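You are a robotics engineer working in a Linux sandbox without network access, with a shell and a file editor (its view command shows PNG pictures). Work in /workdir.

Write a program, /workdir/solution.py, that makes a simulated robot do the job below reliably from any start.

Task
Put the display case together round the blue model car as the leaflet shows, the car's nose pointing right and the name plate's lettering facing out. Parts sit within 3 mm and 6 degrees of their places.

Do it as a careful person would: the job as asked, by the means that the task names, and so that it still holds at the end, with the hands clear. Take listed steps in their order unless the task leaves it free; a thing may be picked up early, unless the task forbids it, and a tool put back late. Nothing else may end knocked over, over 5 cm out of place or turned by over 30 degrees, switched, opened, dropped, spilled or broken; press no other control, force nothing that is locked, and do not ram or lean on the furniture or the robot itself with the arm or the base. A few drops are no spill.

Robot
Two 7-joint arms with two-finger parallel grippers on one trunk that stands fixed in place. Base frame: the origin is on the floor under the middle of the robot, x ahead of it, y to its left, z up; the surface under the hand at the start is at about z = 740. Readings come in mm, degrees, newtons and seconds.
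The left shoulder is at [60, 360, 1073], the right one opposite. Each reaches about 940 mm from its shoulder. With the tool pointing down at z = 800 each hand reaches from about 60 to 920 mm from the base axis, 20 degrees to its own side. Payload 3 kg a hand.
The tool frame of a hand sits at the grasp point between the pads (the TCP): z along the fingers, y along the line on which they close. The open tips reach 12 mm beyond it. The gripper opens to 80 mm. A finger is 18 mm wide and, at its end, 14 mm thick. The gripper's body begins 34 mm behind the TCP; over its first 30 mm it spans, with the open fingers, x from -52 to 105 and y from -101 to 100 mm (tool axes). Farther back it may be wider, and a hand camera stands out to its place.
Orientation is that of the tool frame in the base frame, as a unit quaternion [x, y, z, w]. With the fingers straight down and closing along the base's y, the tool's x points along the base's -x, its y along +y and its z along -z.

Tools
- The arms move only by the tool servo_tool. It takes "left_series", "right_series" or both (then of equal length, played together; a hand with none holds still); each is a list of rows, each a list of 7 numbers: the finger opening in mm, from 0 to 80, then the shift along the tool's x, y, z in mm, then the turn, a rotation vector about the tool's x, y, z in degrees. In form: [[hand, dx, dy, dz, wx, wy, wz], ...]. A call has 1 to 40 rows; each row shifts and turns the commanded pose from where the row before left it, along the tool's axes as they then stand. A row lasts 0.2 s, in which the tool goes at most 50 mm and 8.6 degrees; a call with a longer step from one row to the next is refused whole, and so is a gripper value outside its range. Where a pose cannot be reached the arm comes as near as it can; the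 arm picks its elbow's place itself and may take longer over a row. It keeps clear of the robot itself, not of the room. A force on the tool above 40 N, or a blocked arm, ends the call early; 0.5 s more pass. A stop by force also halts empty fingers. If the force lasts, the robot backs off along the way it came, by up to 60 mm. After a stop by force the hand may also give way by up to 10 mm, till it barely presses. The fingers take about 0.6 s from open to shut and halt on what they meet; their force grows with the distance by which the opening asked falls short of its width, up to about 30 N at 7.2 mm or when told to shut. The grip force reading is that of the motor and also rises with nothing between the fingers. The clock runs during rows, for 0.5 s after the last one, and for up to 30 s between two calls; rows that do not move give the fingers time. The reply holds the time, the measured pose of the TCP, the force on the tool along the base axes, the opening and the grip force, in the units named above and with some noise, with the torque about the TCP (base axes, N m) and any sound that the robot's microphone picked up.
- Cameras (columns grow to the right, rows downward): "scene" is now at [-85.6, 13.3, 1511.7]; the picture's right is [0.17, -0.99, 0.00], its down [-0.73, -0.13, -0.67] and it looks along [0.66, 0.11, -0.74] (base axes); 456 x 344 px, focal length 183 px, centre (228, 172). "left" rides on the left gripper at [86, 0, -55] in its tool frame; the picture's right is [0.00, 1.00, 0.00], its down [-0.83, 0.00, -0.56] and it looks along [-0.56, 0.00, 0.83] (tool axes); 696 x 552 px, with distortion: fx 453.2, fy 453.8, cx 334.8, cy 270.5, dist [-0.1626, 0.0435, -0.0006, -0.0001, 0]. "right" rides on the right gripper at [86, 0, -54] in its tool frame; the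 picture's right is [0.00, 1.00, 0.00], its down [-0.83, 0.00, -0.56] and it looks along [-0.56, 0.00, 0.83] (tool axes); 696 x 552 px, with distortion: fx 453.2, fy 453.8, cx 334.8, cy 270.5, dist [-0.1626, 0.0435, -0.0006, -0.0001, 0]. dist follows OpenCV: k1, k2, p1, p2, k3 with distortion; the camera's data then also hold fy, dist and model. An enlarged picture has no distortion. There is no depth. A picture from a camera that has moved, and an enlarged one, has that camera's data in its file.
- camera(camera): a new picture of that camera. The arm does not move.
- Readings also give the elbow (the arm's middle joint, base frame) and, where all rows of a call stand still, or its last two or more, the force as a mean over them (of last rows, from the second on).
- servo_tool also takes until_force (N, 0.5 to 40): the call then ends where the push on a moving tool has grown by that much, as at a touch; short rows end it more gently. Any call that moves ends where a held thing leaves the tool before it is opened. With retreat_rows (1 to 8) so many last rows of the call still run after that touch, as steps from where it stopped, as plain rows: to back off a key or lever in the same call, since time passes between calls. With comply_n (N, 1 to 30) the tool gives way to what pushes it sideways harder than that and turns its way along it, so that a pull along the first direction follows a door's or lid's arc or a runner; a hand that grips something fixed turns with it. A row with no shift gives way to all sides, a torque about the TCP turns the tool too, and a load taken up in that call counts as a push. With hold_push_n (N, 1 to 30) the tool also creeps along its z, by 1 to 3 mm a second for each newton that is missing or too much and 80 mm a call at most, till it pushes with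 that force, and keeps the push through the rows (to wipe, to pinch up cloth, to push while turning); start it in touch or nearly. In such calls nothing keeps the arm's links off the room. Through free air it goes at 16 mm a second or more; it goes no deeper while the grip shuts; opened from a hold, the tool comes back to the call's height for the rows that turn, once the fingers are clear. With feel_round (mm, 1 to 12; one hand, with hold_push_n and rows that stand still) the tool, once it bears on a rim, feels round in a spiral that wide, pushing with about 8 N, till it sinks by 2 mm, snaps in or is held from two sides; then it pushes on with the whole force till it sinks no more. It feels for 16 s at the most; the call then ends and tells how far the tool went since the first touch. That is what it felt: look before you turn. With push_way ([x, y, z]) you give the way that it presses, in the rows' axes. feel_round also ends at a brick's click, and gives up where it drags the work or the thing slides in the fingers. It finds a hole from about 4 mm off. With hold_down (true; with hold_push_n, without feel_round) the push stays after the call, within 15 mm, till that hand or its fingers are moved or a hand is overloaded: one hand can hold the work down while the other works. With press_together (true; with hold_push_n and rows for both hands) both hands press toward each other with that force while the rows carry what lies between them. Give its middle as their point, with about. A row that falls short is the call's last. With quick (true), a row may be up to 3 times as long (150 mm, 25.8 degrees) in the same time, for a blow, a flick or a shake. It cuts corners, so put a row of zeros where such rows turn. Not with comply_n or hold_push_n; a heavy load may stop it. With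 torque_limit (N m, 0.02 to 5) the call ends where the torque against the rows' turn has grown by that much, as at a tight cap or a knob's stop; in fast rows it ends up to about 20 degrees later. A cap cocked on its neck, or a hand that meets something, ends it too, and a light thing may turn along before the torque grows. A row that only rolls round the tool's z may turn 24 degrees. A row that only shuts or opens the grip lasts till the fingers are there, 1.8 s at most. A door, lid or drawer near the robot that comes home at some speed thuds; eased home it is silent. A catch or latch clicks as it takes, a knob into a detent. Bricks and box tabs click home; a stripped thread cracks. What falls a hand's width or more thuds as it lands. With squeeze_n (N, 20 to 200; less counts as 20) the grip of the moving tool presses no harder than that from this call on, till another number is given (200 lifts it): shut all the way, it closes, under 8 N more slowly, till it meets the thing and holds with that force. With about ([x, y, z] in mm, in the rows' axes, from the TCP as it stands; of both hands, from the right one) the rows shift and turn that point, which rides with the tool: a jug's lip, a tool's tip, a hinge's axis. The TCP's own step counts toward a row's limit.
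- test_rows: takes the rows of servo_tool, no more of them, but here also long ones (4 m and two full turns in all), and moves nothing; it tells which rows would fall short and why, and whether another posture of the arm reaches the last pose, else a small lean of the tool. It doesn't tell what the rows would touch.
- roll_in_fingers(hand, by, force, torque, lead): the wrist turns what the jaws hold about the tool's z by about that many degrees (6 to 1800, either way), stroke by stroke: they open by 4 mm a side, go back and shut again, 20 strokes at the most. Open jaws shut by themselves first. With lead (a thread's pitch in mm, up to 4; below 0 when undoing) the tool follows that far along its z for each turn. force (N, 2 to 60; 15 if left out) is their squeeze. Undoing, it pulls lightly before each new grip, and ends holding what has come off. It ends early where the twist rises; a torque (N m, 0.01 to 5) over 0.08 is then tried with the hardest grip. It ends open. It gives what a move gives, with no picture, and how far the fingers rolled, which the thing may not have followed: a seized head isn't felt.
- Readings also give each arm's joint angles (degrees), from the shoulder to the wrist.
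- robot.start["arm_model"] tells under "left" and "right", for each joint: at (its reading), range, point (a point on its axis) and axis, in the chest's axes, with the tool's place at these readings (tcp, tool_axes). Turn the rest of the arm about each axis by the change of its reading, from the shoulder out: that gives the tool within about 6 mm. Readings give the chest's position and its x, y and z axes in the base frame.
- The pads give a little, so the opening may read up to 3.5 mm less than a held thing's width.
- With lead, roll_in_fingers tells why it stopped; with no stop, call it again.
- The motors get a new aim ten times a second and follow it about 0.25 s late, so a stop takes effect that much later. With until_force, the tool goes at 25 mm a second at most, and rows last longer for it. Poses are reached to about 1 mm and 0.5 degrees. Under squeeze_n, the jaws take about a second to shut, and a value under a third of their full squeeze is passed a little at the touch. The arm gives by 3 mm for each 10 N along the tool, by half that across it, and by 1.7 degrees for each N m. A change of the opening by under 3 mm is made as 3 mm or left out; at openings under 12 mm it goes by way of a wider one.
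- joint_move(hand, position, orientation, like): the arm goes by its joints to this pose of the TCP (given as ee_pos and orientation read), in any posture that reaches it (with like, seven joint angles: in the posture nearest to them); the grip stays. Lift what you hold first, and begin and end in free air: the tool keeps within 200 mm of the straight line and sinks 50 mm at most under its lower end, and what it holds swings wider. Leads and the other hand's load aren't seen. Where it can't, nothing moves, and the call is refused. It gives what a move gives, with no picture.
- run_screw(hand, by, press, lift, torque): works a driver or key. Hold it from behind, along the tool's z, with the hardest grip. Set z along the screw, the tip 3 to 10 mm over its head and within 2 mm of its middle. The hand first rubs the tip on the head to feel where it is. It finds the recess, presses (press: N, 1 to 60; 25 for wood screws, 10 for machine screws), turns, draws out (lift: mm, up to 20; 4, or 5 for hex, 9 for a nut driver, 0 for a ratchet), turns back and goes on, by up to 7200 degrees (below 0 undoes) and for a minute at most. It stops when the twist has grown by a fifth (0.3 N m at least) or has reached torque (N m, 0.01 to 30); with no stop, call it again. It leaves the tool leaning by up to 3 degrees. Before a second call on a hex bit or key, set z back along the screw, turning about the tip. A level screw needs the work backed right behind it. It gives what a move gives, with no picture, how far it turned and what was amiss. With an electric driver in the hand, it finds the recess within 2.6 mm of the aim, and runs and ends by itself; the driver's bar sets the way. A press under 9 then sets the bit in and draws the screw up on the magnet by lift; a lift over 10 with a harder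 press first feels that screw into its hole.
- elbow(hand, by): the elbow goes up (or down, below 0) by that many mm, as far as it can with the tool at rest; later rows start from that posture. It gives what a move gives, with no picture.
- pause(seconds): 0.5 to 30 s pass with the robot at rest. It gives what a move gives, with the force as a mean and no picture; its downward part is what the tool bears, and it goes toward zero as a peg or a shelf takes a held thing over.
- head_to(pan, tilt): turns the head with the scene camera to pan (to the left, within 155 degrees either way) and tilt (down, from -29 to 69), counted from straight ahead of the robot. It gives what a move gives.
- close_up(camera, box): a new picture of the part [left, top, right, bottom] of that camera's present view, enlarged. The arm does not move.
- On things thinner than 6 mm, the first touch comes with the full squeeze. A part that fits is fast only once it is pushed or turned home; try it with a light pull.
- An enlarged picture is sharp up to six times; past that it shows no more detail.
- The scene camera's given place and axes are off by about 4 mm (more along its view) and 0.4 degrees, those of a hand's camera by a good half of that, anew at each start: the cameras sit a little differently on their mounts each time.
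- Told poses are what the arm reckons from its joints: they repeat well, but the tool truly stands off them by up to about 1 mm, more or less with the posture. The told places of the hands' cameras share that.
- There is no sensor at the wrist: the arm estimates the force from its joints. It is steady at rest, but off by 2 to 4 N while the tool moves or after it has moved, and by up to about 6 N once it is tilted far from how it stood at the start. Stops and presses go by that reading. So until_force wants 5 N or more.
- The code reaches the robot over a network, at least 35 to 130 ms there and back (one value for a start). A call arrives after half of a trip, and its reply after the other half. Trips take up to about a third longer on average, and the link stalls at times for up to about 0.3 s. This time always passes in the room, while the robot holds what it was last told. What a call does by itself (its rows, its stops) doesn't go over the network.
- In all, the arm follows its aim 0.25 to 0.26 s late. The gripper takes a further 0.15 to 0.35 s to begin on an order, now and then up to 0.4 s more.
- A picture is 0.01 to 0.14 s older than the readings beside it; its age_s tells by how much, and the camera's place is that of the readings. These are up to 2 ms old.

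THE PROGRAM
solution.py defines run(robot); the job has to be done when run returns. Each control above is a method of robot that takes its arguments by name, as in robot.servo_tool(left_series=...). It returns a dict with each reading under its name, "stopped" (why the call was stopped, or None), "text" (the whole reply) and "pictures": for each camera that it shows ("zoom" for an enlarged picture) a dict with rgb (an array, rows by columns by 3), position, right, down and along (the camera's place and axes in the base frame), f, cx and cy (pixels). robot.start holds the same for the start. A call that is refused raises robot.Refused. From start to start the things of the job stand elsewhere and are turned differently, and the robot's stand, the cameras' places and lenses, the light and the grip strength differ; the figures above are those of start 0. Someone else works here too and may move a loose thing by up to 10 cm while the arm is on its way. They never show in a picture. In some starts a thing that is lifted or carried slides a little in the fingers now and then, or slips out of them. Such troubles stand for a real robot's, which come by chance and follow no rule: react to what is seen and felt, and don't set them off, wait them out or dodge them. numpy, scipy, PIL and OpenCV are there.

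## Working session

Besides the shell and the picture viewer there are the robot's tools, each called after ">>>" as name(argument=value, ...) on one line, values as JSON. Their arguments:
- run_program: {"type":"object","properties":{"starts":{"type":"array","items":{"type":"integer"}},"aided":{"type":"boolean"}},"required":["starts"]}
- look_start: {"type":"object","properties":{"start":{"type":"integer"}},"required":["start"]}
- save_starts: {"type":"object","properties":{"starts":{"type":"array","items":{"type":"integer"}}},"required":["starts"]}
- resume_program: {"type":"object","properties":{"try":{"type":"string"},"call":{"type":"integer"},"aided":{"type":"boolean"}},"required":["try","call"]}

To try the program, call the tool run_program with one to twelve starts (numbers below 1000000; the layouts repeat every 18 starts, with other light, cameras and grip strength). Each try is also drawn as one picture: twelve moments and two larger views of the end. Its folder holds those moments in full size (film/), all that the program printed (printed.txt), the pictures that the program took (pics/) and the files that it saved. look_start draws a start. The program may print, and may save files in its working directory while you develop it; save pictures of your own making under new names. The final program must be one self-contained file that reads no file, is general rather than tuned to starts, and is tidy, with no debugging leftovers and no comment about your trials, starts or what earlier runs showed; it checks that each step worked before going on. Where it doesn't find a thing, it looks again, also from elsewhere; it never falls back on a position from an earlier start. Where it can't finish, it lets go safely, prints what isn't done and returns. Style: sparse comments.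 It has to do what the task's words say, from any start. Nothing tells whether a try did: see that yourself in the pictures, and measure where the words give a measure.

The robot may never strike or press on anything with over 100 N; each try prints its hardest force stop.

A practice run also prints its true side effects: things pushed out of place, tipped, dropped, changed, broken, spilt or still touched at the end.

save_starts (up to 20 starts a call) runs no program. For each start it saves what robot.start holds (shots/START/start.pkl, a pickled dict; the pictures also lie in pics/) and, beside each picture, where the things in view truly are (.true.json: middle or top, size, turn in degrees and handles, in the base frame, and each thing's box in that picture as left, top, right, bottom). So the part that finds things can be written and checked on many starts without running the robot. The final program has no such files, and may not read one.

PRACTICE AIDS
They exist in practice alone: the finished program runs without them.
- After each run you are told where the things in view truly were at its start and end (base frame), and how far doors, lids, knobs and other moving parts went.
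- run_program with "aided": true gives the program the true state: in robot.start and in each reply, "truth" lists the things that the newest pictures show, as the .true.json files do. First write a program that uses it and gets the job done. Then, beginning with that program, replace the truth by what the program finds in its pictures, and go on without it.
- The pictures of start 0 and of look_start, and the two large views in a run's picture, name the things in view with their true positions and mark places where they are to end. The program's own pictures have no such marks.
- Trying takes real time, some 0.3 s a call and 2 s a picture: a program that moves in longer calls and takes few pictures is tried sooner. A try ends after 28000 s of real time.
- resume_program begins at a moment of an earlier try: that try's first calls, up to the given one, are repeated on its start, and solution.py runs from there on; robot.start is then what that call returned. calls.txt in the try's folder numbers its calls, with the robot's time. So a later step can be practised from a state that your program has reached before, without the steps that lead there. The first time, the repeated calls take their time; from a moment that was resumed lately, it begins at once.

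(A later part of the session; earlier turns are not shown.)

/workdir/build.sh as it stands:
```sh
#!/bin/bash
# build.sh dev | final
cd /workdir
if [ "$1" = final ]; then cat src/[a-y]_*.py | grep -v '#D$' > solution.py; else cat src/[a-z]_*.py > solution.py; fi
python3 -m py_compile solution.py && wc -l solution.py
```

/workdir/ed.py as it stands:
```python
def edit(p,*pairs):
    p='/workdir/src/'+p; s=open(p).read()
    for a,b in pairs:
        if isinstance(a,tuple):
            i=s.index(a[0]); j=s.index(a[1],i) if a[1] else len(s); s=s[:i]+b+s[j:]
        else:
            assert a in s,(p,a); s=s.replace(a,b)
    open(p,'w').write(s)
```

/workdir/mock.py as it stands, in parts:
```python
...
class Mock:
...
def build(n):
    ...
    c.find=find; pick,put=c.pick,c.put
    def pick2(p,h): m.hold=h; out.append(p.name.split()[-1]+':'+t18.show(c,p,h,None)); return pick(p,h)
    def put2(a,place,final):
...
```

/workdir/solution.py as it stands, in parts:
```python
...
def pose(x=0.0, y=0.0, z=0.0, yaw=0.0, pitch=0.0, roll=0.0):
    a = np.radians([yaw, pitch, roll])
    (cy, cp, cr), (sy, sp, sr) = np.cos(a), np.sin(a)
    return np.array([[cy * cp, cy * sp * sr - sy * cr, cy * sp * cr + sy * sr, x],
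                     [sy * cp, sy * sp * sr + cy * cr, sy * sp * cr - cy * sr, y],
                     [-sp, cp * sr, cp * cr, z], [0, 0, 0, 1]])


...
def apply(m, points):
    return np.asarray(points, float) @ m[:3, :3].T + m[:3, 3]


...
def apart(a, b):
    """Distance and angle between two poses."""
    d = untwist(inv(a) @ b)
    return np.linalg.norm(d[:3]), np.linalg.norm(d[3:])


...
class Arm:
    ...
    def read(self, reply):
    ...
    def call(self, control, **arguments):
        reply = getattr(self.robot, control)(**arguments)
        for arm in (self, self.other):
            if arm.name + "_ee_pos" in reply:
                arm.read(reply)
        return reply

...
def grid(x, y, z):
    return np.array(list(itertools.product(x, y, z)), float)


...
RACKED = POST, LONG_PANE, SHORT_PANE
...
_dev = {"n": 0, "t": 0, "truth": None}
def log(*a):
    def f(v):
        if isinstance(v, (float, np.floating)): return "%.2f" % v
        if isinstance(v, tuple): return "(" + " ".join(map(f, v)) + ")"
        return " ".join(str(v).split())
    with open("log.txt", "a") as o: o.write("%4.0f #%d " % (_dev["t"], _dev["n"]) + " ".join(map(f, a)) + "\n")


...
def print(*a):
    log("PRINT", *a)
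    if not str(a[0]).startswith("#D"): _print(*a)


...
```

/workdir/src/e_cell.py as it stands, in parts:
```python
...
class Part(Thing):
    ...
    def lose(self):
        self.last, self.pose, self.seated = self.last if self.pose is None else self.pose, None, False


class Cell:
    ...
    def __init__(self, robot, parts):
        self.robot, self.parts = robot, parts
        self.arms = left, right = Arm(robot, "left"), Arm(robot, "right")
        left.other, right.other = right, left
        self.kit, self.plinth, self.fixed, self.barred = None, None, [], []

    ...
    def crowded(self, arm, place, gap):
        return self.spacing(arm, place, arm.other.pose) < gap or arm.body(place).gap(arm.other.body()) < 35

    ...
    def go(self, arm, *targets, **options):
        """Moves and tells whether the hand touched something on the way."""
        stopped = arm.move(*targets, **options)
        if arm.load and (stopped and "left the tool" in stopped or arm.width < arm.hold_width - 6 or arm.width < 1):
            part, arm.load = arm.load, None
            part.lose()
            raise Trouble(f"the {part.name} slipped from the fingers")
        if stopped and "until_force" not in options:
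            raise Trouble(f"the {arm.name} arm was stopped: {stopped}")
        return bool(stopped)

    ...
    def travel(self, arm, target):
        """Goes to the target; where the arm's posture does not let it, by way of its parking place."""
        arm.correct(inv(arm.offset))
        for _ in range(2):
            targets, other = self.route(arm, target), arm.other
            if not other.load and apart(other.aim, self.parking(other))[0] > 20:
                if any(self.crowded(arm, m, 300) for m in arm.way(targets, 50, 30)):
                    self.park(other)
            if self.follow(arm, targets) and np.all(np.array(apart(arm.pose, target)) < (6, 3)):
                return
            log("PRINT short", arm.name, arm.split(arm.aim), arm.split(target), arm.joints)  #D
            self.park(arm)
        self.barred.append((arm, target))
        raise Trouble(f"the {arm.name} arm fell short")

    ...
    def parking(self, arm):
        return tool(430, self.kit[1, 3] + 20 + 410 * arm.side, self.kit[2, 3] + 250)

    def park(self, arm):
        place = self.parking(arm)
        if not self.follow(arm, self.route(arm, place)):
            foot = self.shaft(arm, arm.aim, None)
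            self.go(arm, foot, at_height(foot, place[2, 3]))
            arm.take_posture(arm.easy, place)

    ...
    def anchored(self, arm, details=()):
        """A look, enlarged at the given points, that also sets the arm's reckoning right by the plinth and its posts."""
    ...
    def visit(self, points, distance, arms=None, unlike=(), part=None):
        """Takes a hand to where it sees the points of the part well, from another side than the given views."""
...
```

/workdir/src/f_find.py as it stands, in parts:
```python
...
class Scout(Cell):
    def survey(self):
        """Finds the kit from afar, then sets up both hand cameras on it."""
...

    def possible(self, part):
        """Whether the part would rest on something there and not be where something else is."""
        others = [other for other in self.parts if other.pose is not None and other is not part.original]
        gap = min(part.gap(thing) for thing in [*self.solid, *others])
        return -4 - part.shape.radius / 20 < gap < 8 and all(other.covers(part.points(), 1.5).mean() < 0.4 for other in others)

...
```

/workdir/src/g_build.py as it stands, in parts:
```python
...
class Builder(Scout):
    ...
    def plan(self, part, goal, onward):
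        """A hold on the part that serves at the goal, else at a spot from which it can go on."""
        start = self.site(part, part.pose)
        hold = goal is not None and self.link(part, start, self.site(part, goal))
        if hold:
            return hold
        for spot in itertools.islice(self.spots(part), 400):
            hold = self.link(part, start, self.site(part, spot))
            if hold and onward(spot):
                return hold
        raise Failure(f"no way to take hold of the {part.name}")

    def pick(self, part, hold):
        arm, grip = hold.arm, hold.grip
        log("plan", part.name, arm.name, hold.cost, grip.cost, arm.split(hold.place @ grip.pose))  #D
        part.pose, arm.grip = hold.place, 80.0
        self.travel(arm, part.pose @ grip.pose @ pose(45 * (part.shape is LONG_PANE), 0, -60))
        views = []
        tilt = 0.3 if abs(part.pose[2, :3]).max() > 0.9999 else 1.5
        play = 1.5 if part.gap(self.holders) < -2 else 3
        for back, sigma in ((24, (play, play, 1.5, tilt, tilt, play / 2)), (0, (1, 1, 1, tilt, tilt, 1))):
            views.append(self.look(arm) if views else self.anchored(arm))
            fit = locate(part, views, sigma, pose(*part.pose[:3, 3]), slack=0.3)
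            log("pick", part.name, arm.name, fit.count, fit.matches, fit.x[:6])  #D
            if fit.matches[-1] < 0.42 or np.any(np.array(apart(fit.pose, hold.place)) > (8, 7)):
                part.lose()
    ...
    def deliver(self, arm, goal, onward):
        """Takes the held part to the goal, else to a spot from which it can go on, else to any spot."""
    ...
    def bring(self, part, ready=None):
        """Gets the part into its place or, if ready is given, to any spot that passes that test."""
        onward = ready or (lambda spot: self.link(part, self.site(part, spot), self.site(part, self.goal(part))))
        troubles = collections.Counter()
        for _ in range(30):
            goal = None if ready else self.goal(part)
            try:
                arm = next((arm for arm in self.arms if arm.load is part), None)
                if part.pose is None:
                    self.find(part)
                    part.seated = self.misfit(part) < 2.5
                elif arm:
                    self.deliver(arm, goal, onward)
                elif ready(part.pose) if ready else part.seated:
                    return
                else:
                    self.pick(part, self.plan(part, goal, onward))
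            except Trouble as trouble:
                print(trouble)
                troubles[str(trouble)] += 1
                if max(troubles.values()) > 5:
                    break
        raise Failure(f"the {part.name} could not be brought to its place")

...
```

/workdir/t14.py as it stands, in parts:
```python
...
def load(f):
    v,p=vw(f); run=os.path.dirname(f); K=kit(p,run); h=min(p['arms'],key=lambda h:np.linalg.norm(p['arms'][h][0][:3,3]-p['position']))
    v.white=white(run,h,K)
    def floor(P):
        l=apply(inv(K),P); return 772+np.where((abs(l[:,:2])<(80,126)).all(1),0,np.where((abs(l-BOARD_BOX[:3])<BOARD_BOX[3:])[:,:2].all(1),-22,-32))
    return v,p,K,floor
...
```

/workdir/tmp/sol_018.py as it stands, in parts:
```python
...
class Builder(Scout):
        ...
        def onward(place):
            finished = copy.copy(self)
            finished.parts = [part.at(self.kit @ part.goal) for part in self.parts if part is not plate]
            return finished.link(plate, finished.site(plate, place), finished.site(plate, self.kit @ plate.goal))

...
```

View /workdir/tmp/m.png

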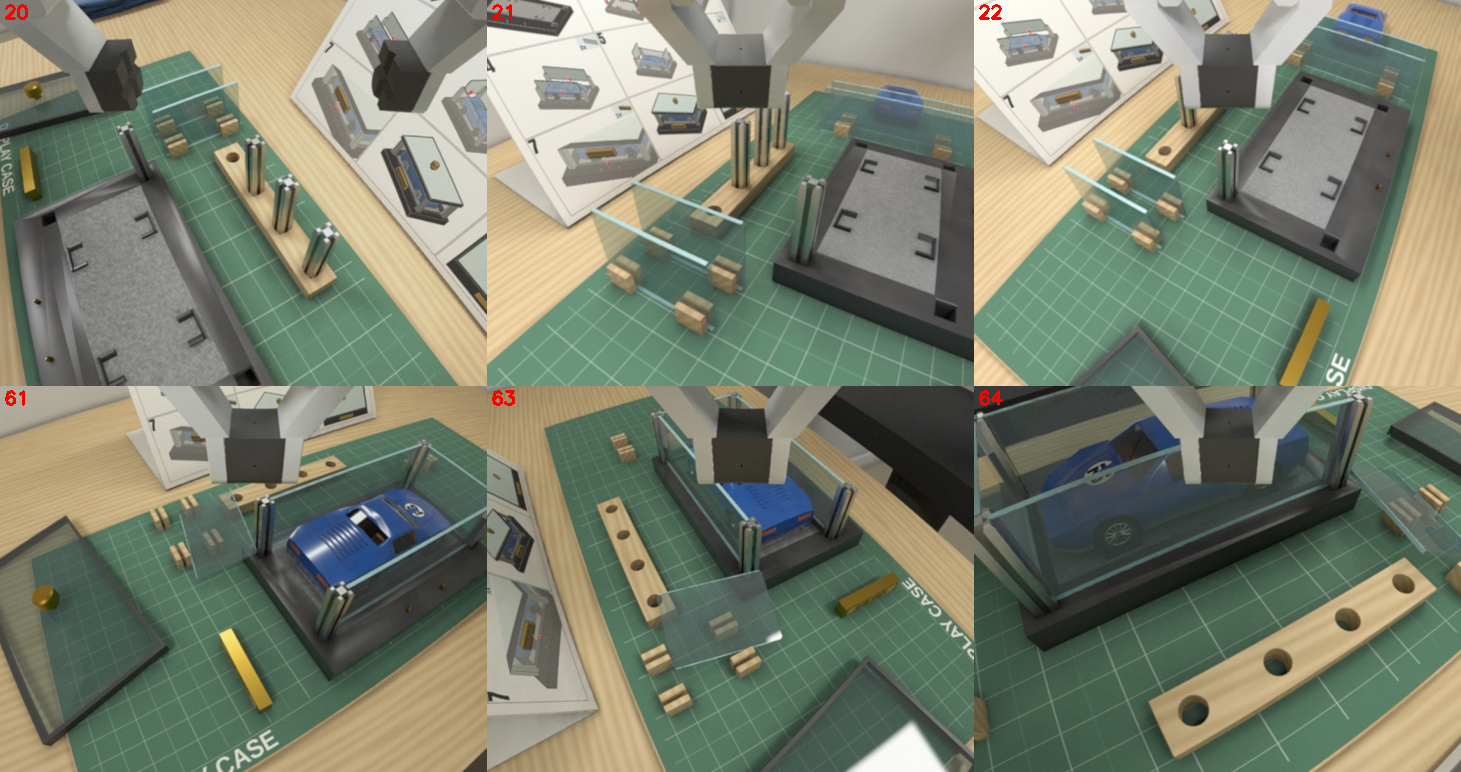

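```bash
cd /workdir
python3 - <<'E'
from ed import edit
edit('f_find.py',("    def possible(",'''    def overlook(self, arm, start, end):
        """Pictures of the ground that a part is to be carried over, to find it by if it falls."""
        middle, way = (start + end) / 2, end - start
        length = np.linalg.norm(way[:2]) / 2 + 90
        area = apply(pose(*middle[:2], self.kit[2, 3] + 2, np.degrees(np.arctan2(way[1], way[0]))),
                     grid(np.linspace(-length, length, 9), np.linspace(-90, 90, 5), (0,)))
        self.park(arm.other)
        self.before = []
        for _ in range(2):
            self.visit(area, max(300, 1.5 * length), [arm], [view for _, _, view in self.before])
            self.before.append((arm, arm.aim, self.anchored(arm)))

    def possible('''))
edit('e_cell.py',("        self.kit, self.plinth, self.fixed, self.barred = None, None, [], []","        self.kit, self.plinth, self.fixed, self.barred, self.before = None, None, [], [], []"),
('''        place = self.parking(arm)
        if not self.follow''','''        place = self.parking(arm)
        if apart(arm.aim, place)[0] > 20 and not self.follow'''),
('''            if not other.load and apart(other.aim, self.parking(other))[0] > 20:
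                if any(self.crowded(arm, m, 300) for m in arm.way(targets, 50, 30)):
                    self.park(other)
''','''            if not other.load and any(self.crowded(arm, m, 300) for m in arm.way(targets, 50, 30)):
                self.park(other)
'''),
('''            part, arm.load = arm.load, None
            part.lose()''','''            part, arm.load, arm.grip = arm.load, None, 80.0
            part.lose()'''))
edit('g_build.py',('''        if hold:
            return hold
''','''        if hold:
            return hold, goal
'''),('''            if hold and onward(spot):
                return hold
''','''            if hold and onward(spot):
                return hold, spot
'''),
("    def pick(self, part, hold):","    def pick(self, part, hold, destination):"),
('''        part.pose, arm.grip = hold.place, 80.0
''','''        part.pose, arm.grip = hold.place, 80.0
        self.overlook(arm, part.pose[:3, 3], destination[:3, 3])
'''),
("self.pick(part, self.plan(part, goal, onward))","self.pick(part, *self.plan(part, goal, onward))"))
s=open('mock.py').read(); s=s.replace("def pick2(p,h):","def pick2(p,h,d):").replace("return pick(p,h)","return pick(p,h,d)"); open('mock.py','w').write(s)
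E
cat > drop.py <<'E'


# dev: let go of the part at a random row of its first transfer
_rng = np.random.default_rng(int(time.time() * 1000) % 100000)
_dev["armed"] = None
_play = Arm.play


def _playing(self, rows, **options):
    if self.load and _dev["armed"] is self.load and len(rows) > 8 and not options:
        _dev["armed"] = None
        k = int(_rng.uniform(0.2, 1.0) * min(len(rows), 40))
        rows = [r if i < max(k - 2, 0) else [min(80, self.width + 8)] + r[1:] for i, r in enumerate(rows[:k + 2])]
        _play(self, rows)
        self.call("pause", seconds=1)
        log("INJECT", self.load.name, k, self.pose[:3, 3])
        return "left the tool"
    return _play(self, rows, **options)


Arm.play = _playing
E
cat > e.py <<'E'


def sample(self, part):
    _dev["armed"] = part
    goal = self.goal(part)
    try:
        hold, to = self.plan(part, goal, lambda s: True)
        self.pick(part, hold, to)
        n = _dev["n"]
        self.deliver(hold.arm, goal, lambda s: True)
        return
    except (Trouble, Failure) as t:
        print(t)
    if part.pose is not None: return
    for arm, place, view in self.before:
        self.travel(arm, place)
        self.anchored(arm)
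    log("DROP", self.parts.index(part), n - 3, n - 2, _dev["n"] - 1, _dev["n"])


def assemble(self):
    self.survey()
    for part in self.parts:
        if part.shape in RACKED:
            part.pose = self.kit @ part.home
    for part in self.parts:
        self.bring(part, lambda place: True)
    P = self.parts
    if self.kit[1, 3] > 100:
        for part in P[:4] + [P[4], P[9], P[10]]: sample(self, part)
    else:
        for part in P[:5]: self.bring(part)
        for part in P[5:]: sample(self, part)


Builder.assemble = assemble
E
./build.sh dev; cat drop.py e.py >> solution.py; python3 mock.py 4 2 | cut -c1-200
```

```text
1546 solution.py
4 [607. -35.] cpu 14 sim 531 elbow 261 True plate:L-19 via(-60,200,-90) post:L-90/8 post:L90/22 post:R90 post:R0/22 car:R94/5 pane:R-0 pane:R-0 pane:L0/22 pane:L-0/8 lid:L75/4 plate:L-0/30e
2 [657. 115.] cpu 14 sim 525 elbow 163 True plate:L81e via(-160,160,-90) post:L0/22 post:L0/22 post:L0/30 post:L0/22 car:R67/13 pane:L0 pane:R0/8 pane:L0/15 pane:L0/15 lid:L80 plate:L0/30e
```

```bash
cd /workdir; ls; wc -l src/*.py drop.py e.py; cat build.sh
```

```text
__pycache__
aid.py
build.sh
dev.py
drop.py
e.py
ed.py
ev.py
geo.py
ih.py
k1.py
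k2.py
lib.py
mock.py
mont.py
pics
refine.py
runs
sh.py
shots
solution.py
src
start0
t1.py
t10.py
t11.py
t12.py
t13.py
t14.py
t15.py
t16.py
t17.py
t18.py
t19.py
t2.py
t20.py
t21.py
t22.py
t23.py
t24.py
t25.py
t26.py
t27.py
t28.py
t29.py
t3.py
t4.py
t5.py
t6.py
t7.py
t8.py
t9.py
tab.py
tab2.py
tmp
tr.py
v.py
  253 src/a_core.py
  217 src/b_shapes.py
  152 src/c_vision.py
  166 src/d_search.py
  227 src/e_cell.py
  138 src/f_find.py
  330 src/g_build.py
   63 src/z_dev.py
   21 drop.py
   36 e.py
 1603 total
#!/bin/bash
# build.sh dev | final
cd /workdir
if [ "$1" = final ]; then cat src/[a-y]_*.py | grep -v '#D$' > solution.py; else cat src/[a-z]_*.py > solution.py; fi
python3 -m py_compile solution.py && wc -l solution.py
```

```bash
cd /workdir; cat src/a_core.py src/b_shapes.py
```

```text
"""Assembles the display case: posts, car, long panes, short panes, lid, name plate."""
import collections
import copy
import functools
import itertools

import cv2
import numpy as np
from scipy.spatial.transform import Rotation

# Poses are 4 x 4 matrices in mm. The kit frame lies in the middle of the plinth's top face,
# x away from the name plate's side and z up.


def pose(x=0.0, y=0.0, z=0.0, yaw=0.0, pitch=0.0, roll=0.0):
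    a = np.radians([yaw, pitch, roll])
    (cy, cp, cr), (sy, sp, sr) = np.cos(a), np.sin(a)
    return np.array([[cy * cp, cy * sp * sr - sy * cr, cy * sp * cr + sy * sr, x],
                     [sy * cp, sy * sp * sr + cy * cr, sy * sp * cr - cy * sr, y],
                     [-sp, cp * sr, cp * cr, z], [0, 0, 0, 1]])


def twist(v):
    """Pose from a shift and a rotation vector in degrees."""
    m = np.eye(4)
    m[:3, :3] = cv2.Rodrigues(np.radians(np.asarray(v[3:6], float)))[0]
    m[:3, 3] = v[:3]
    return m


def untwist(m):
    return np.r_[m[:3, 3], Rotation.from_matrix(m[:3, :3]).as_rotvec(degrees=True)]


def inv(m):
    out = np.eye(4)
    out[:3, :3] = m[:3, :3].T
    out[:3, 3] = -m[:3, :3].T @ m[:3, 3]
    return out


def apply(m, points):
    return np.asarray(points, float) @ m[:3, :3].T + m[:3, 3]


def shifted(m, v):
    out = m.copy()
    out[:3, 3] += v
    return out


def raised(m, dz):
    return shifted(m, (0, 0, dz))


def at_height(m, z):
    return raised(m, z - m[2, 3])


def apart(a, b):
    """Distance and angle between two poses."""
    d = untwist(inv(a) @ b)
    return np.linalg.norm(d[:3]), np.linalg.norm(d[3:])


def heading(m):
    return np.degrees(np.arctan2(m[1, 0], m[0, 0]))


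def wrapped(angle):
    return (angle + 180) % 360 - 180


def unit(v):
    v = np.asarray(v, float)
    return v / np.maximum(np.linalg.norm(v, axis=-1, keepdims=True), 1e-9)


DOWN = pose(pitch=180)


def tool(x=0.0, y=0.0, z=0.0, yaw=0.0, lean=0.0):
    """Fingers down, camera behind them; a lean points the fingers away from the camera's side."""
    return pose(x, y, z, yaw, -lean) @ DOWN


class Trouble(Exception):
    """A step did not go as planned and has to be looked at again."""


class Failure(Exception):
    """The job cannot go on."""


# ---------------------------------------------------------------- arms


class Linkage:
    """The joints of an arm, to foresee where its elbow goes."""

    def __init__(self, start, name):
        model, chest = start["arm_model"][name], np.array(start["chest position"])
        self.zero, self.axes, self.points = np.array(model["at"]), unit(model["axis"]), np.array(model["point"]) + chest
        self.middle, self.span = np.mean(model["range"], 1), np.ptp(model["range"], axis=1) / 2
        self.tool = pose(*(chest + model["tcp"]))
        self.tool[:3, :3] = np.transpose(model["tool_axes"])

    def state(self, joints):
        """Tool pose, Jacobian and elbow."""
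        m, points, axes = np.eye(4), [], []
        for point, axis, angle in zip(self.points, self.axes, joints - self.zero):
            points.append(apply(m, point)), axes.append(m[:3, :3] @ axis)
            turn = twist(np.r_[point, axis * angle])
            m = m @ shifted(turn, -turn[:3, :3] @ point)
        m = m @ self.tool
        return m, np.c_[np.radians(np.cross(axes, m[:3, 3] - points)), axes].T, points[3]

    def toward(self, joints, place):
        """The least change of the joints that takes the tool to a near place."""
        now, jacobian, _ = self.state(joints)
        miss = untwist(inv(now) @ place).reshape(2, 3) @ now[:3, :3].T
        return joints + np.linalg.lstsq(jacobian, miss.ravel(), rcond=None)[0]

    def swing(self, joints, sign):
        """Postures with the same tool pose, the elbow turned ever farther one way."""
        place, way, postures = self.state(joints)[0], sign * np.eye(7)[2], [joints]
        for _ in range(8):
            free = np.linalg.svd(self.state(postures[-1])[1])[2][-1]
            way = free * np.sign(free @ way)
            postures.append(self.toward(postures[-1] + 16 * way, place))
        return list(itertools.takewhile(lambda q: np.all(abs(q - self.middle) < self.span - 3), postures[1:]))


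class Arm:
    def __init__(self, robot, name):
        self.robot, self.name = robot, name
        self.side = 1 if name == "left" else -1
        self.links = Linkage(robot.start, name)
        self.shoulder = self.links.points[0]
        self.other = self.load = self.held = None
        self.offset = np.eye(4)
        self.read(robot.start)
        self.aim, self.easy, self.grip = self.pose, self.joints, 80.0

    def read(self, reply):
        told = pose(*reply[self.name + "_ee_pos"])
        told[:3, :3] = Rotation.from_quat(reply[self.name + "_orientation"]).as_matrix()
        self.pose = self.offset @ told
        self.width, self.elbow = reply[self.name + "_width"], reply[self.name + "_elbow"]
        self.joints = np.array(reply[self.name + "_joint angles"])
        self.force = np.array(reply[self.name + "_ft_force"])
        if self.load:
            self.load.pose = self.pose @ self.held

    def call(self, control, **arguments):
        reply = getattr(self.robot, control)(**arguments)
        for arm in (self, self.other):
            if arm.name + "_ee_pos" in reply:
                arm.read(reply)
        return reply

    def correct(self, shift):
        """Takes in that the tool is really moved by shift from where it was thought to be."""
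        self.offset, self.pose, self.aim = shift @ self.offset, shift @ self.pose, shift @ self.aim

    def body(self, place=None, width=None):
        return Thing(hand_shape(round(self.width if width is None else width)), self.pose if place is None else place)

    def wrist(self, m):
        return m[:3, 3] - 207 * m[:3, 2]

    def split(self, m):
        """A tool pose as position, tilt vector and the yaw that the last joint can reach."""
        axis = np.cross((0, 0, -1), m[:3, 2])
        tilt = unit(axis) * np.degrees(np.arccos(np.clip(-m[2, 2], -1, 1)))
        yaw = heading(twist(np.r_[0, 0, 0, -tilt]) @ m @ DOWN)
        x, y, _ = self.wrist(m) - self.shoulder
        middle = np.degrees(np.arctan2(y, x)) - 45 * self.side + self.wind(m)
        return np.r_[m[:3, 3], tilt, middle + wrapped(yaw - middle)]

    @staticmethod
    def join(v):
        return twist(v[:6]) @ tool(yaw=v[6])

    def wind(self, m):
        """Roughly how far the last joint stands from the middle of its range."""
        x, y, _ = (unit(self.wrist(m) - self.shoulder) - (0, 0, 0.4)) @ m[:3, :3]
        return wrapped(45 * self.side - np.degrees(np.arctan2(y, -x)))

    def strain(self, m):
        """Above 1 the arm is too stretched, too folded or too wound up to work well."""
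        d = self.wrist(m) - self.shoulder
        along = d @ m[:3, 2]
        reach = np.hypot(np.linalg.norm(d - along * m[:3, 2]) - 88, along)
        return max(reach / 700, 230 / max(reach, 1), abs(self.wind(m)) / 160)

    def line(self, start, end, step, turn, eased=False):
        """Poses on the way from start to end, at most step and turn apart."""
        a, b = self.split(start), self.split(end)
        if apart(start, end)[1] < 20:
            b[6] = a[6] + wrapped(b[6] - a[6])
        angle = np.linalg.norm(b[3:6] - a[3:6]) + abs(b[6] - a[6])
        n = int(max(1, np.ceil(np.linalg.norm(b[:3] - a[:3]) / step), np.ceil(angle / turn)))
        pace = np.r_[0.25, 0.75, np.ones(n - 2), 0.75, 0.25] if eased and n > 1 else np.ones(n)
        return [self.join(a + (b - a) * s) for s in np.cumsum(pace) / pace.sum()]

    def way(self, targets, step, turn, eased=False):
        return [m for start, end in chain([self.aim, *targets]) for m in self.line(start, end, step, turn, eased)]

    def rows(self, targets, step, turn, eased=False):
        way = [self.aim] + self.way(targets, step, turn, eased)
        return [[float(self.grip)] + untwist(inv(a) @ b).tolist() for a, b in chain(way)]

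    def reaches(self, targets):
        try:
            reply = self.robot.test_rows(**{self.name + "_series": self.rows(targets, 400, 60)})
        except self.robot.Refused:
            return False
        return "short" not in reply["text"]

    def play(self, rows, **options):
        """Runs rows and keeps track of the commanded pose; returns why they were stopped."""
        for first in range(0, len(rows), 40):
            part = rows[first:first + 40]
            reply = self.call("servo_tool", **{self.name + "_series": part}, **options)
            if reply["stopped"]:
                self.aim = self.pose
                return reply["stopped"]
            for row in part:
                self.aim = self.aim @ twist(row[1:])
        return None

    def move(self, *targets, step=40, turn=7.5, **options):
        stopped = self.play(self.rows(targets, step, turn, step > 8), **options)
        if not stopped:
            off = untwist(inv(self.aim) @ self.pose)
            self.aim = self.aim @ twist(off * (0.35 if np.linalg.norm(off[:3]) < 3 else 1))
        return stopped

    def jaws(self, width):
        self.grip = float(np.clip(width, 0, 80))
        return self.play([[self.grip, 0, 0, 0, 0, 0, 0]] * 2)

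    def take_posture(self, joints, place):
        told = inv(self.offset) @ place
        try:
            reply = self.call("joint_move", hand=self.name, position=told[:3, 3].tolist(), like=joints.tolist(),
                              orientation=Rotation.from_matrix(told[:3, :3]).as_quat().tolist())
        except self.robot.Refused:
            return
        self.aim = self.pose if reply["stopped"] else place
        if reply["stopped"]:
            raise Trouble(f"the {self.name} arm was stopped: {reply['stopped']}")


# ---------------------------------------------------------------- shapes

SIGNS = list(itertools.product((-1, 1), repeat=2))
CORNERS = np.array(list(itertools.product((-1, 1), repeat=3)))


def box(x, y, z):
    """Middle and half sizes of a box; each side is a range or a half size about zero."""
    ends = np.array([(-v, v) if np.isscalar(v) else sorted(v) for v in (x, y, z)], float)
    return np.r_[ends.mean(1), (ends[:, 1] - ends[:, 0]) / 2]


def outline(b, inset=0.0):
    """The edges of a box or a flat rectangle, left short of the corners."""
    lines = set()
    for axis, signs in itertools.product(range(3), SIGNS):
        if b[3 + axis] > inset:
            start = np.insert(np.delete(b[3:], axis) * signs, axis, 0) + b[:3]
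            run = np.eye(3)[axis] * (b[3 + axis] - inset)
            lines.add((tuple(start - run), tuple(start + run)))
    return sorted(lines)


def chain(points):
    return list(zip(points[:-1], points[1:]))


def mirrored(points):
    return chain(np.array(points)) + chain(np.array(points) * (1, -1, 1))


def arc(radius, place, span=180):
    a = np.radians(np.linspace(-span, span, 21))
    return chain(apply(place, radius * np.c_[np.cos(a), np.sin(a), 0 * a]))


def dots(lines, step):
    """Points on the lines, each with its line's direction."""
    out = []
    for a, b in np.array(lines, float):
        n = max(1, round(np.linalg.norm(b - a) / step))
        out += [np.r_[a + (b - a) * (i + 0.5) / n, unit(b - a)] for i in range(n)]
    return np.array(out)


def grid(x, y, z):
    return np.array(list(itertools.product(x, y, z)), float)


class Shape:
    """boxes bound the shape and core hides its own edges; an opaque one hides all behind its boxes.

    turns leave it looking the same, and rough is how far its edges may be off.
    """

    def __init__(self, boxes, edges=(), core=None, paint=None, rests=(), turns=(np.eye(4),), grips=(), opaque=False,
                 rough=0.15):
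        self.boxes = np.array(boxes)
        self.core = self.boxes if core is None else np.array(core).reshape(-1, 6)
        self.cover = self.boxes if opaque else self.core
        self.edges = np.vstack(edges) if len(edges) else None
        self.paint, self.rests, self.turns, self.rough = paint, rests, turns, rough
        self.grips = sorted(grips, key=lambda grip: grip.cost)
        self.corners = (self.boxes[:, None, :3] + self.boxes[:, None, 3:] * CORNERS).reshape(-1, 3)
        self.radius = np.linalg.norm(self.corners, axis=1).max()


class Thing:
    def __init__(self, shape, place):
        self.shape, self.pose, self.original = shape, place, self

    def at(self, place):
        moved = copy.copy(self)
        moved.pose = place
        return moved

    def points(self, most=60):
        return apply(self.pose, self.shape.edges[::1 + len(self.shape.edges) // most, :3])

    def heights(self):
        z = apply(self.pose, self.shape.corners)[:, 2]
        return z.min(), z.max()

    def gap(self, other):
        """Clearance between two things, negative where they overlap."""
        m = inv(other.pose) @ self.pose
        far = np.linalg.norm(m[:3, 3]) - self.shape.radius - other.shape.radius
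        if far > 40:
            return far
        turned = m[:3, :3].T
        axes = np.vstack([np.eye(3), turned, (turned @ SKEW).reshape(9, 3)])
        axes = unit(axes[np.linalg.norm(axes, axis=1) > 1e-3]).T
        a, b = self.shape.boxes, other.shape.boxes
        between = (apply(m, a[:, :3]) @ axes)[:, None] - b[:, :3] @ axes
        return (abs(between) - (a[:, 3:] @ abs(turned @ axes))[:, None] - b[:, 3:] @ abs(axes)).max(2).min()

    def covers(self, points, slack):
        """Which points lie in the thing or within slack of it."""
        boxes = self.shape.boxes
        return (abs(apply(inv(self.pose), points)[:, None] - boxes[:, :3]) < boxes[:, 3:] + slack).all(2).any(1)

    def pierced(self, starts, rays, boxes):
        """Where along each ray it first meets one of the boxes."""
        m = inv(self.pose)
        rays = (rays @ m[:3, :3].T)[..., None, :] + 1e-9
        middle = (boxes[:, :3] - apply(m, starts)[..., None, :]) / rays
        half = np.maximum(boxes[:, 3:] - 0.25, 0.01) / abs(rays)
        enter, leave = (middle - half).max(-1), (middle + half).min(-1)
        return np.where((enter < leave) & (enter > 0), enter, np.inf).min(-1, initial=np.inf)


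SKEW = np.cross(np.eye(3)[:, None], np.eye(3))
Grip = collections.namedtuple("Grip", "pose width opening cost")


@functools.lru_cache(None)
def hand_shape(width):
    w = width / 2
    boxes = [box(20, 101, (-110, -34)), box((-52, -20), 16, (-84, -44)), box((75, 110), 14, (-81, -46)),
             box((20, 80), 14, (-98, -62)), box(46, 46, (-270, -110))]
    for s in (-1, 1):
        boxes += [box(9, (s * w, s * (w + 14)), (-5, 12)), box(10, (s * (w + 2), s * (w + 20)), (-14, -5)),
                  box(11, (s * (w + 4), s * (w + 27)), (-34, -14))]
    return Shape(boxes)


def post_shape():
    long_edges = [((i * x, j * y, -41), (i * x, j * y, 41)) for i, j in SIGNS for x, y in ((7, 7), (7, 2), (2, 7))]
    ends = [line for z in (-43.3, 43.3) for line in outline(box(3, 3, (z, z)), 0.6)]
    tips = [line for z in (-43.3, 43.3) for i, j in SIGNS
            for line in outline(box((3.2 * i, 5.9 * i), (3.2 * j, 5.9 * j), (z, z)), 0.6)]
    grips = [Grip(tool(-back * np.sign(lean), 0, 27, 0, lean), 14, 26, abs(lean) / 30 + back / 10)
             for lean in (0, 8, -8, 15, -15, 22, -22, 30, -30, 45, -45, 60, -60, 75, -75, 90, -90)
             for back in ((0,) if abs(lean) < 40 else (0, 6.5, 9.5))]
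    return Shape([box(7, 7, 43.5)], [dots(long_edges, 6), dots(ends, 1.2), dots(tips, 0.8)],
                 [box((2 * i, 7 * i), (2 * j, 7 * j), 41.5) for i, j in SIGNS] + [box(3, 3, 43.3)],
                 {"grey": grid((-4, 4), (-4, 4), (-36, -18, 0, 18, 36))}, [pose(pitch=90), pose()],
                 [pose(yaw=yaw, roll=roll) for roll in (0, 180) for yaw in (0, 90, 180, 270)], grips, True)


def pane_shape(half):
    strips = [box(half - 1.8, 1.7, (z, z)) for z in (-33.6, 33.8)]
    long_edges = [((-b[3], y, b[2]), (b[3], y, b[2])) for b in strips for y in (-1.7, 1.7)]
    tips = [((i * b[3], -0.9, b[2]), (i * b[3], 0.9, b[2])) for b in strips for i in (-1, 1)]
    places = (0, -24, 24) if half < 60 else (0, -30, 30, -65, 65)
    grips = [Grip(tool(x, 0, 22, 0, lean), 3, 14, abs(lean) / 30 + abs(x) / 25)
             for x in places for lean in (0, 8, -8, 15, -15, 22, -22, 35, -35)]
    grips += [Grip(pose(pitch=90) @ tool(0, 0, half - 8, 0, lean), 3, 16, 4) for lean in (0, 30, -30)]
    grips += [Grip(pose(roll=90) @ tool(x, 0, 11.5), 68, 80, 4 + abs(x) / 25) for x in (0, -32, 32)]
    return Shape([box(half, 1.5, 34)], [dots(long_edges, half / 14), dots(tips, 0.4)],
                 [box(half - 1.8, 1.9, (32.4 * s, 33.4 * s)) for s in (-1, 1)],
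                 {"cyan": grid(np.linspace(6 - half, half - 6, 10), (0,), (-33.7, 33.7))}, [pose(roll=90), pose()],
                 [pose(), pose(yaw=180), pose(roll=180), pose(pitch=180)], grips)


def car_shape():
    lines = (mirrored([(13.5, 0, 22.8), (13.4, 23, 21.8), (33.3, 28.1, 10.9), (33.3, 0, 11.7)])
             + mirrored([(-21, 0, 24), (-21, 22.6, 23), (-34.8, 23.1, 19.2), (-34.7, 0, 20.3)])
             + mirrored([(13.1, 35.1, 9), (-20.6, 36.6, 11.8), (-20.8, 26.5, 22.5), (13.1, 25.8, 21.8)])
             + mirrored([(93.8, 0, -5.5), (93.6, 22.1, -6.7), (81.5, 32.2, 0.5), (54, 36.1, 9.1), (33.6, 36.2, 9.2)])
             + mirrored([(-94.1, 0, 11.6), (-94.1, 32.3, 9.4), (-80.7, 37.4, 12.5), (-35.6, 38.5, 13.5)]))
    grips = [Grip(tool(2, 0, 12, yaw, lean), 77, 80, abs(lean) / 15 + (yaw == 0))
             for yaw in (180, 0) for lean in (0, 8, -8, 15, -15)]
    grips += [Grip(pose(-4, 0, 2, roll=roll) @ tool(0, 0, 14, yaw), 44, 70, 5) for roll in (90, -90) for yaw in (0, 180)]
    return Shape([box(94, 41, (-24, 13)), box((-75, 33), 35, (13, 17)), box((-40, 25), 28, (17, 24))],
                 [dots(lines, 3.5), dots(arc(11, pose(49.2, 0, 9, pitch=9), 140), 2)],
                 [box((-85, 30), 32, (-18, 7)), box((30, 80), 28, (-18, -2)), box((-20, 12), 22, (7, 20))],
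                 {"blue": np.vstack([grid((-85, -60, 60, 75), (-24, 24), (3,)), grid((-10, 5), (-14, 14), (23,))])},
                 [pose(), pose(roll=90), pose(roll=-90)], grips=grips, opaque=True, rough=0.4)


def lid_shape():
    rim = [box(121.3, (61.5 * s, 65.3 * s), (-16.5, -5.5)) for s in (-1, 1)]
    rim += [box((117.5 * s, 121.3 * s), 65.3, (-16.5, -5.5)) for s in (-1, 1)]
    lines = [line for a, b, z in ((121.3, 65.3, -5.5), (117.5, 61.5, -5.5), (121.3, 65.3, -16.5), (117.5, 61.5, -14))
             for line in outline(box(a, b, (z, z)), 3)]
    grips = [Grip(tool(0, 0, 9.5, yaw, lean), 23.5, 46, abs(lean) / 15 + abs(yaw - 90) / 60)
             for yaw in range(0, 180, 30) for lean in (0, 8, -8, 15, -15)]
    return Shape([box(121.5, 65.5, (-16.5, -5.5)), box(12, 12, (-5.5, 16.5))],
                 [dots(lines, 9), dots(arc(10, pose(z=16.5)) + arc(12, pose(z=14.4)), 3)], rim + [box(8, 8, (2, 14))],
                 {"gold": grid((-6, 6), (-6, 6), (12,)), "grey": dots(outline(box(119.4, 63.4, (-7, -7))), 40)[:, :3]},
                 [pose()], [pose(), pose(yaw=180)], grips)


def plate_shape():
    grips = [Grip(pose(roll=roll) @ tool(x, 0, back, yaw), 18 if roll % 180 else 12, 32, 1 + abs(x) / 20)
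             for roll, back in ((0, 5), (180, 5), (90, 7.5), (-90, 7.5)) for x in (0, -22, 22) for yaw in (0, 180)]
    grips += [Grip(pose(z=up, roll=roll) @ tool(0, 0, back, yaw), 76, 80, 1.5 + (back + up) / 5)
              for roll in np.arange(0, 360, 7.5) for back, up in ((5, 0), (10.5, 0), (7.5, 3), (10, 3)) for yaw in (90, -90)]
    return Shape([box(38, 6, 9)], [dots(outline(box(37.9, 6, 9), 1.2), 2.5)],
                 paint={"gold": grid((-32, -16, 0, 16, 32), (-3, 3), (-5, 5))},
                 rests=[pose(roll=roll) for roll in (0, 90, 180, 270)], grips=grips)


POST, CAR, LID, PLATE = post_shape(), car_shape(), lid_shape(), plate_shape()
PANES = LONG_PANE, SHORT_PANE = pane_shape(106.6), pane_shape(50.6)
RACKED = POST, LONG_PANE, SHORT_PANE
PLINTH = Shape([box(80, 126, (-22, 0))], [dots(outline(box(80, 126, 0), 3) + outline(box((-35, 55), 100, 0), 3), 4)])

TABLE, BOARD, WALL = -32.0, -22.0, -650.0
TABLE_HEIGHT, ELBOW_ROOM = 740.0, 165.0
BOARD_BOX = box((-107, 195), (-370, 350), (TABLE, BOARD))
BENCH = Shape([box((-215, 600), (WALL, 1400), (-72, TABLE)), BOARD_BOX], core=())
HOLDERS = Shape([box((143, 173), (-80, 110), (BOARD, -4))]
                + [box((x - 11, x + 11), (y - 9, y + 9), (BOARD, -4))
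                   for xs, ys in (((-37, 105), (-175, -215)), ((112, 180), (145, 185))) for x in xs for y in ys])
STUDS = Shape([box((-70, -66), (24 * s, 28 * s), (0, 8)) for s in (-1, 1)]
              + [box((10 + 26 * i, 10 + 44 * i), (40 * j, 68 * j), (0, 5)) for i, j in SIGNS],
              [dots([((-68, y, 0.5), (-68, y, 5)) for y in (-28, -24, 24, 28)], 0.5)], ())
ROOM = Shape([box(1500, (WALL - 100, WALL), 1500), box((-100, 500), (560, 1200), (TABLE, 25))], core=())
LEAFLET = Shape([box((0, 80), 330, (0, 300))], core=())
PADS = Shape([box(54, 54, 10)], [dots([line for points in (
    [(9.3, 48.9, -3.6), (9.3, 48.9, 8.3)], [(9.3, 41.5, 9.3), (9.3, 52, 9.3)], [(8, 49, -4.6), (-9, 48.9, -4.6)],
    [(-10, 41.5, -4.6), (-10, 48, -4.6)], [(9.3, 53.75, -3.6), (9.3, 53.75, 7.8)], [(-10, 40.4, -4), (-10, 40.4, 0.4)])
    for line in mirrored(points)], 0.7)], ())
```

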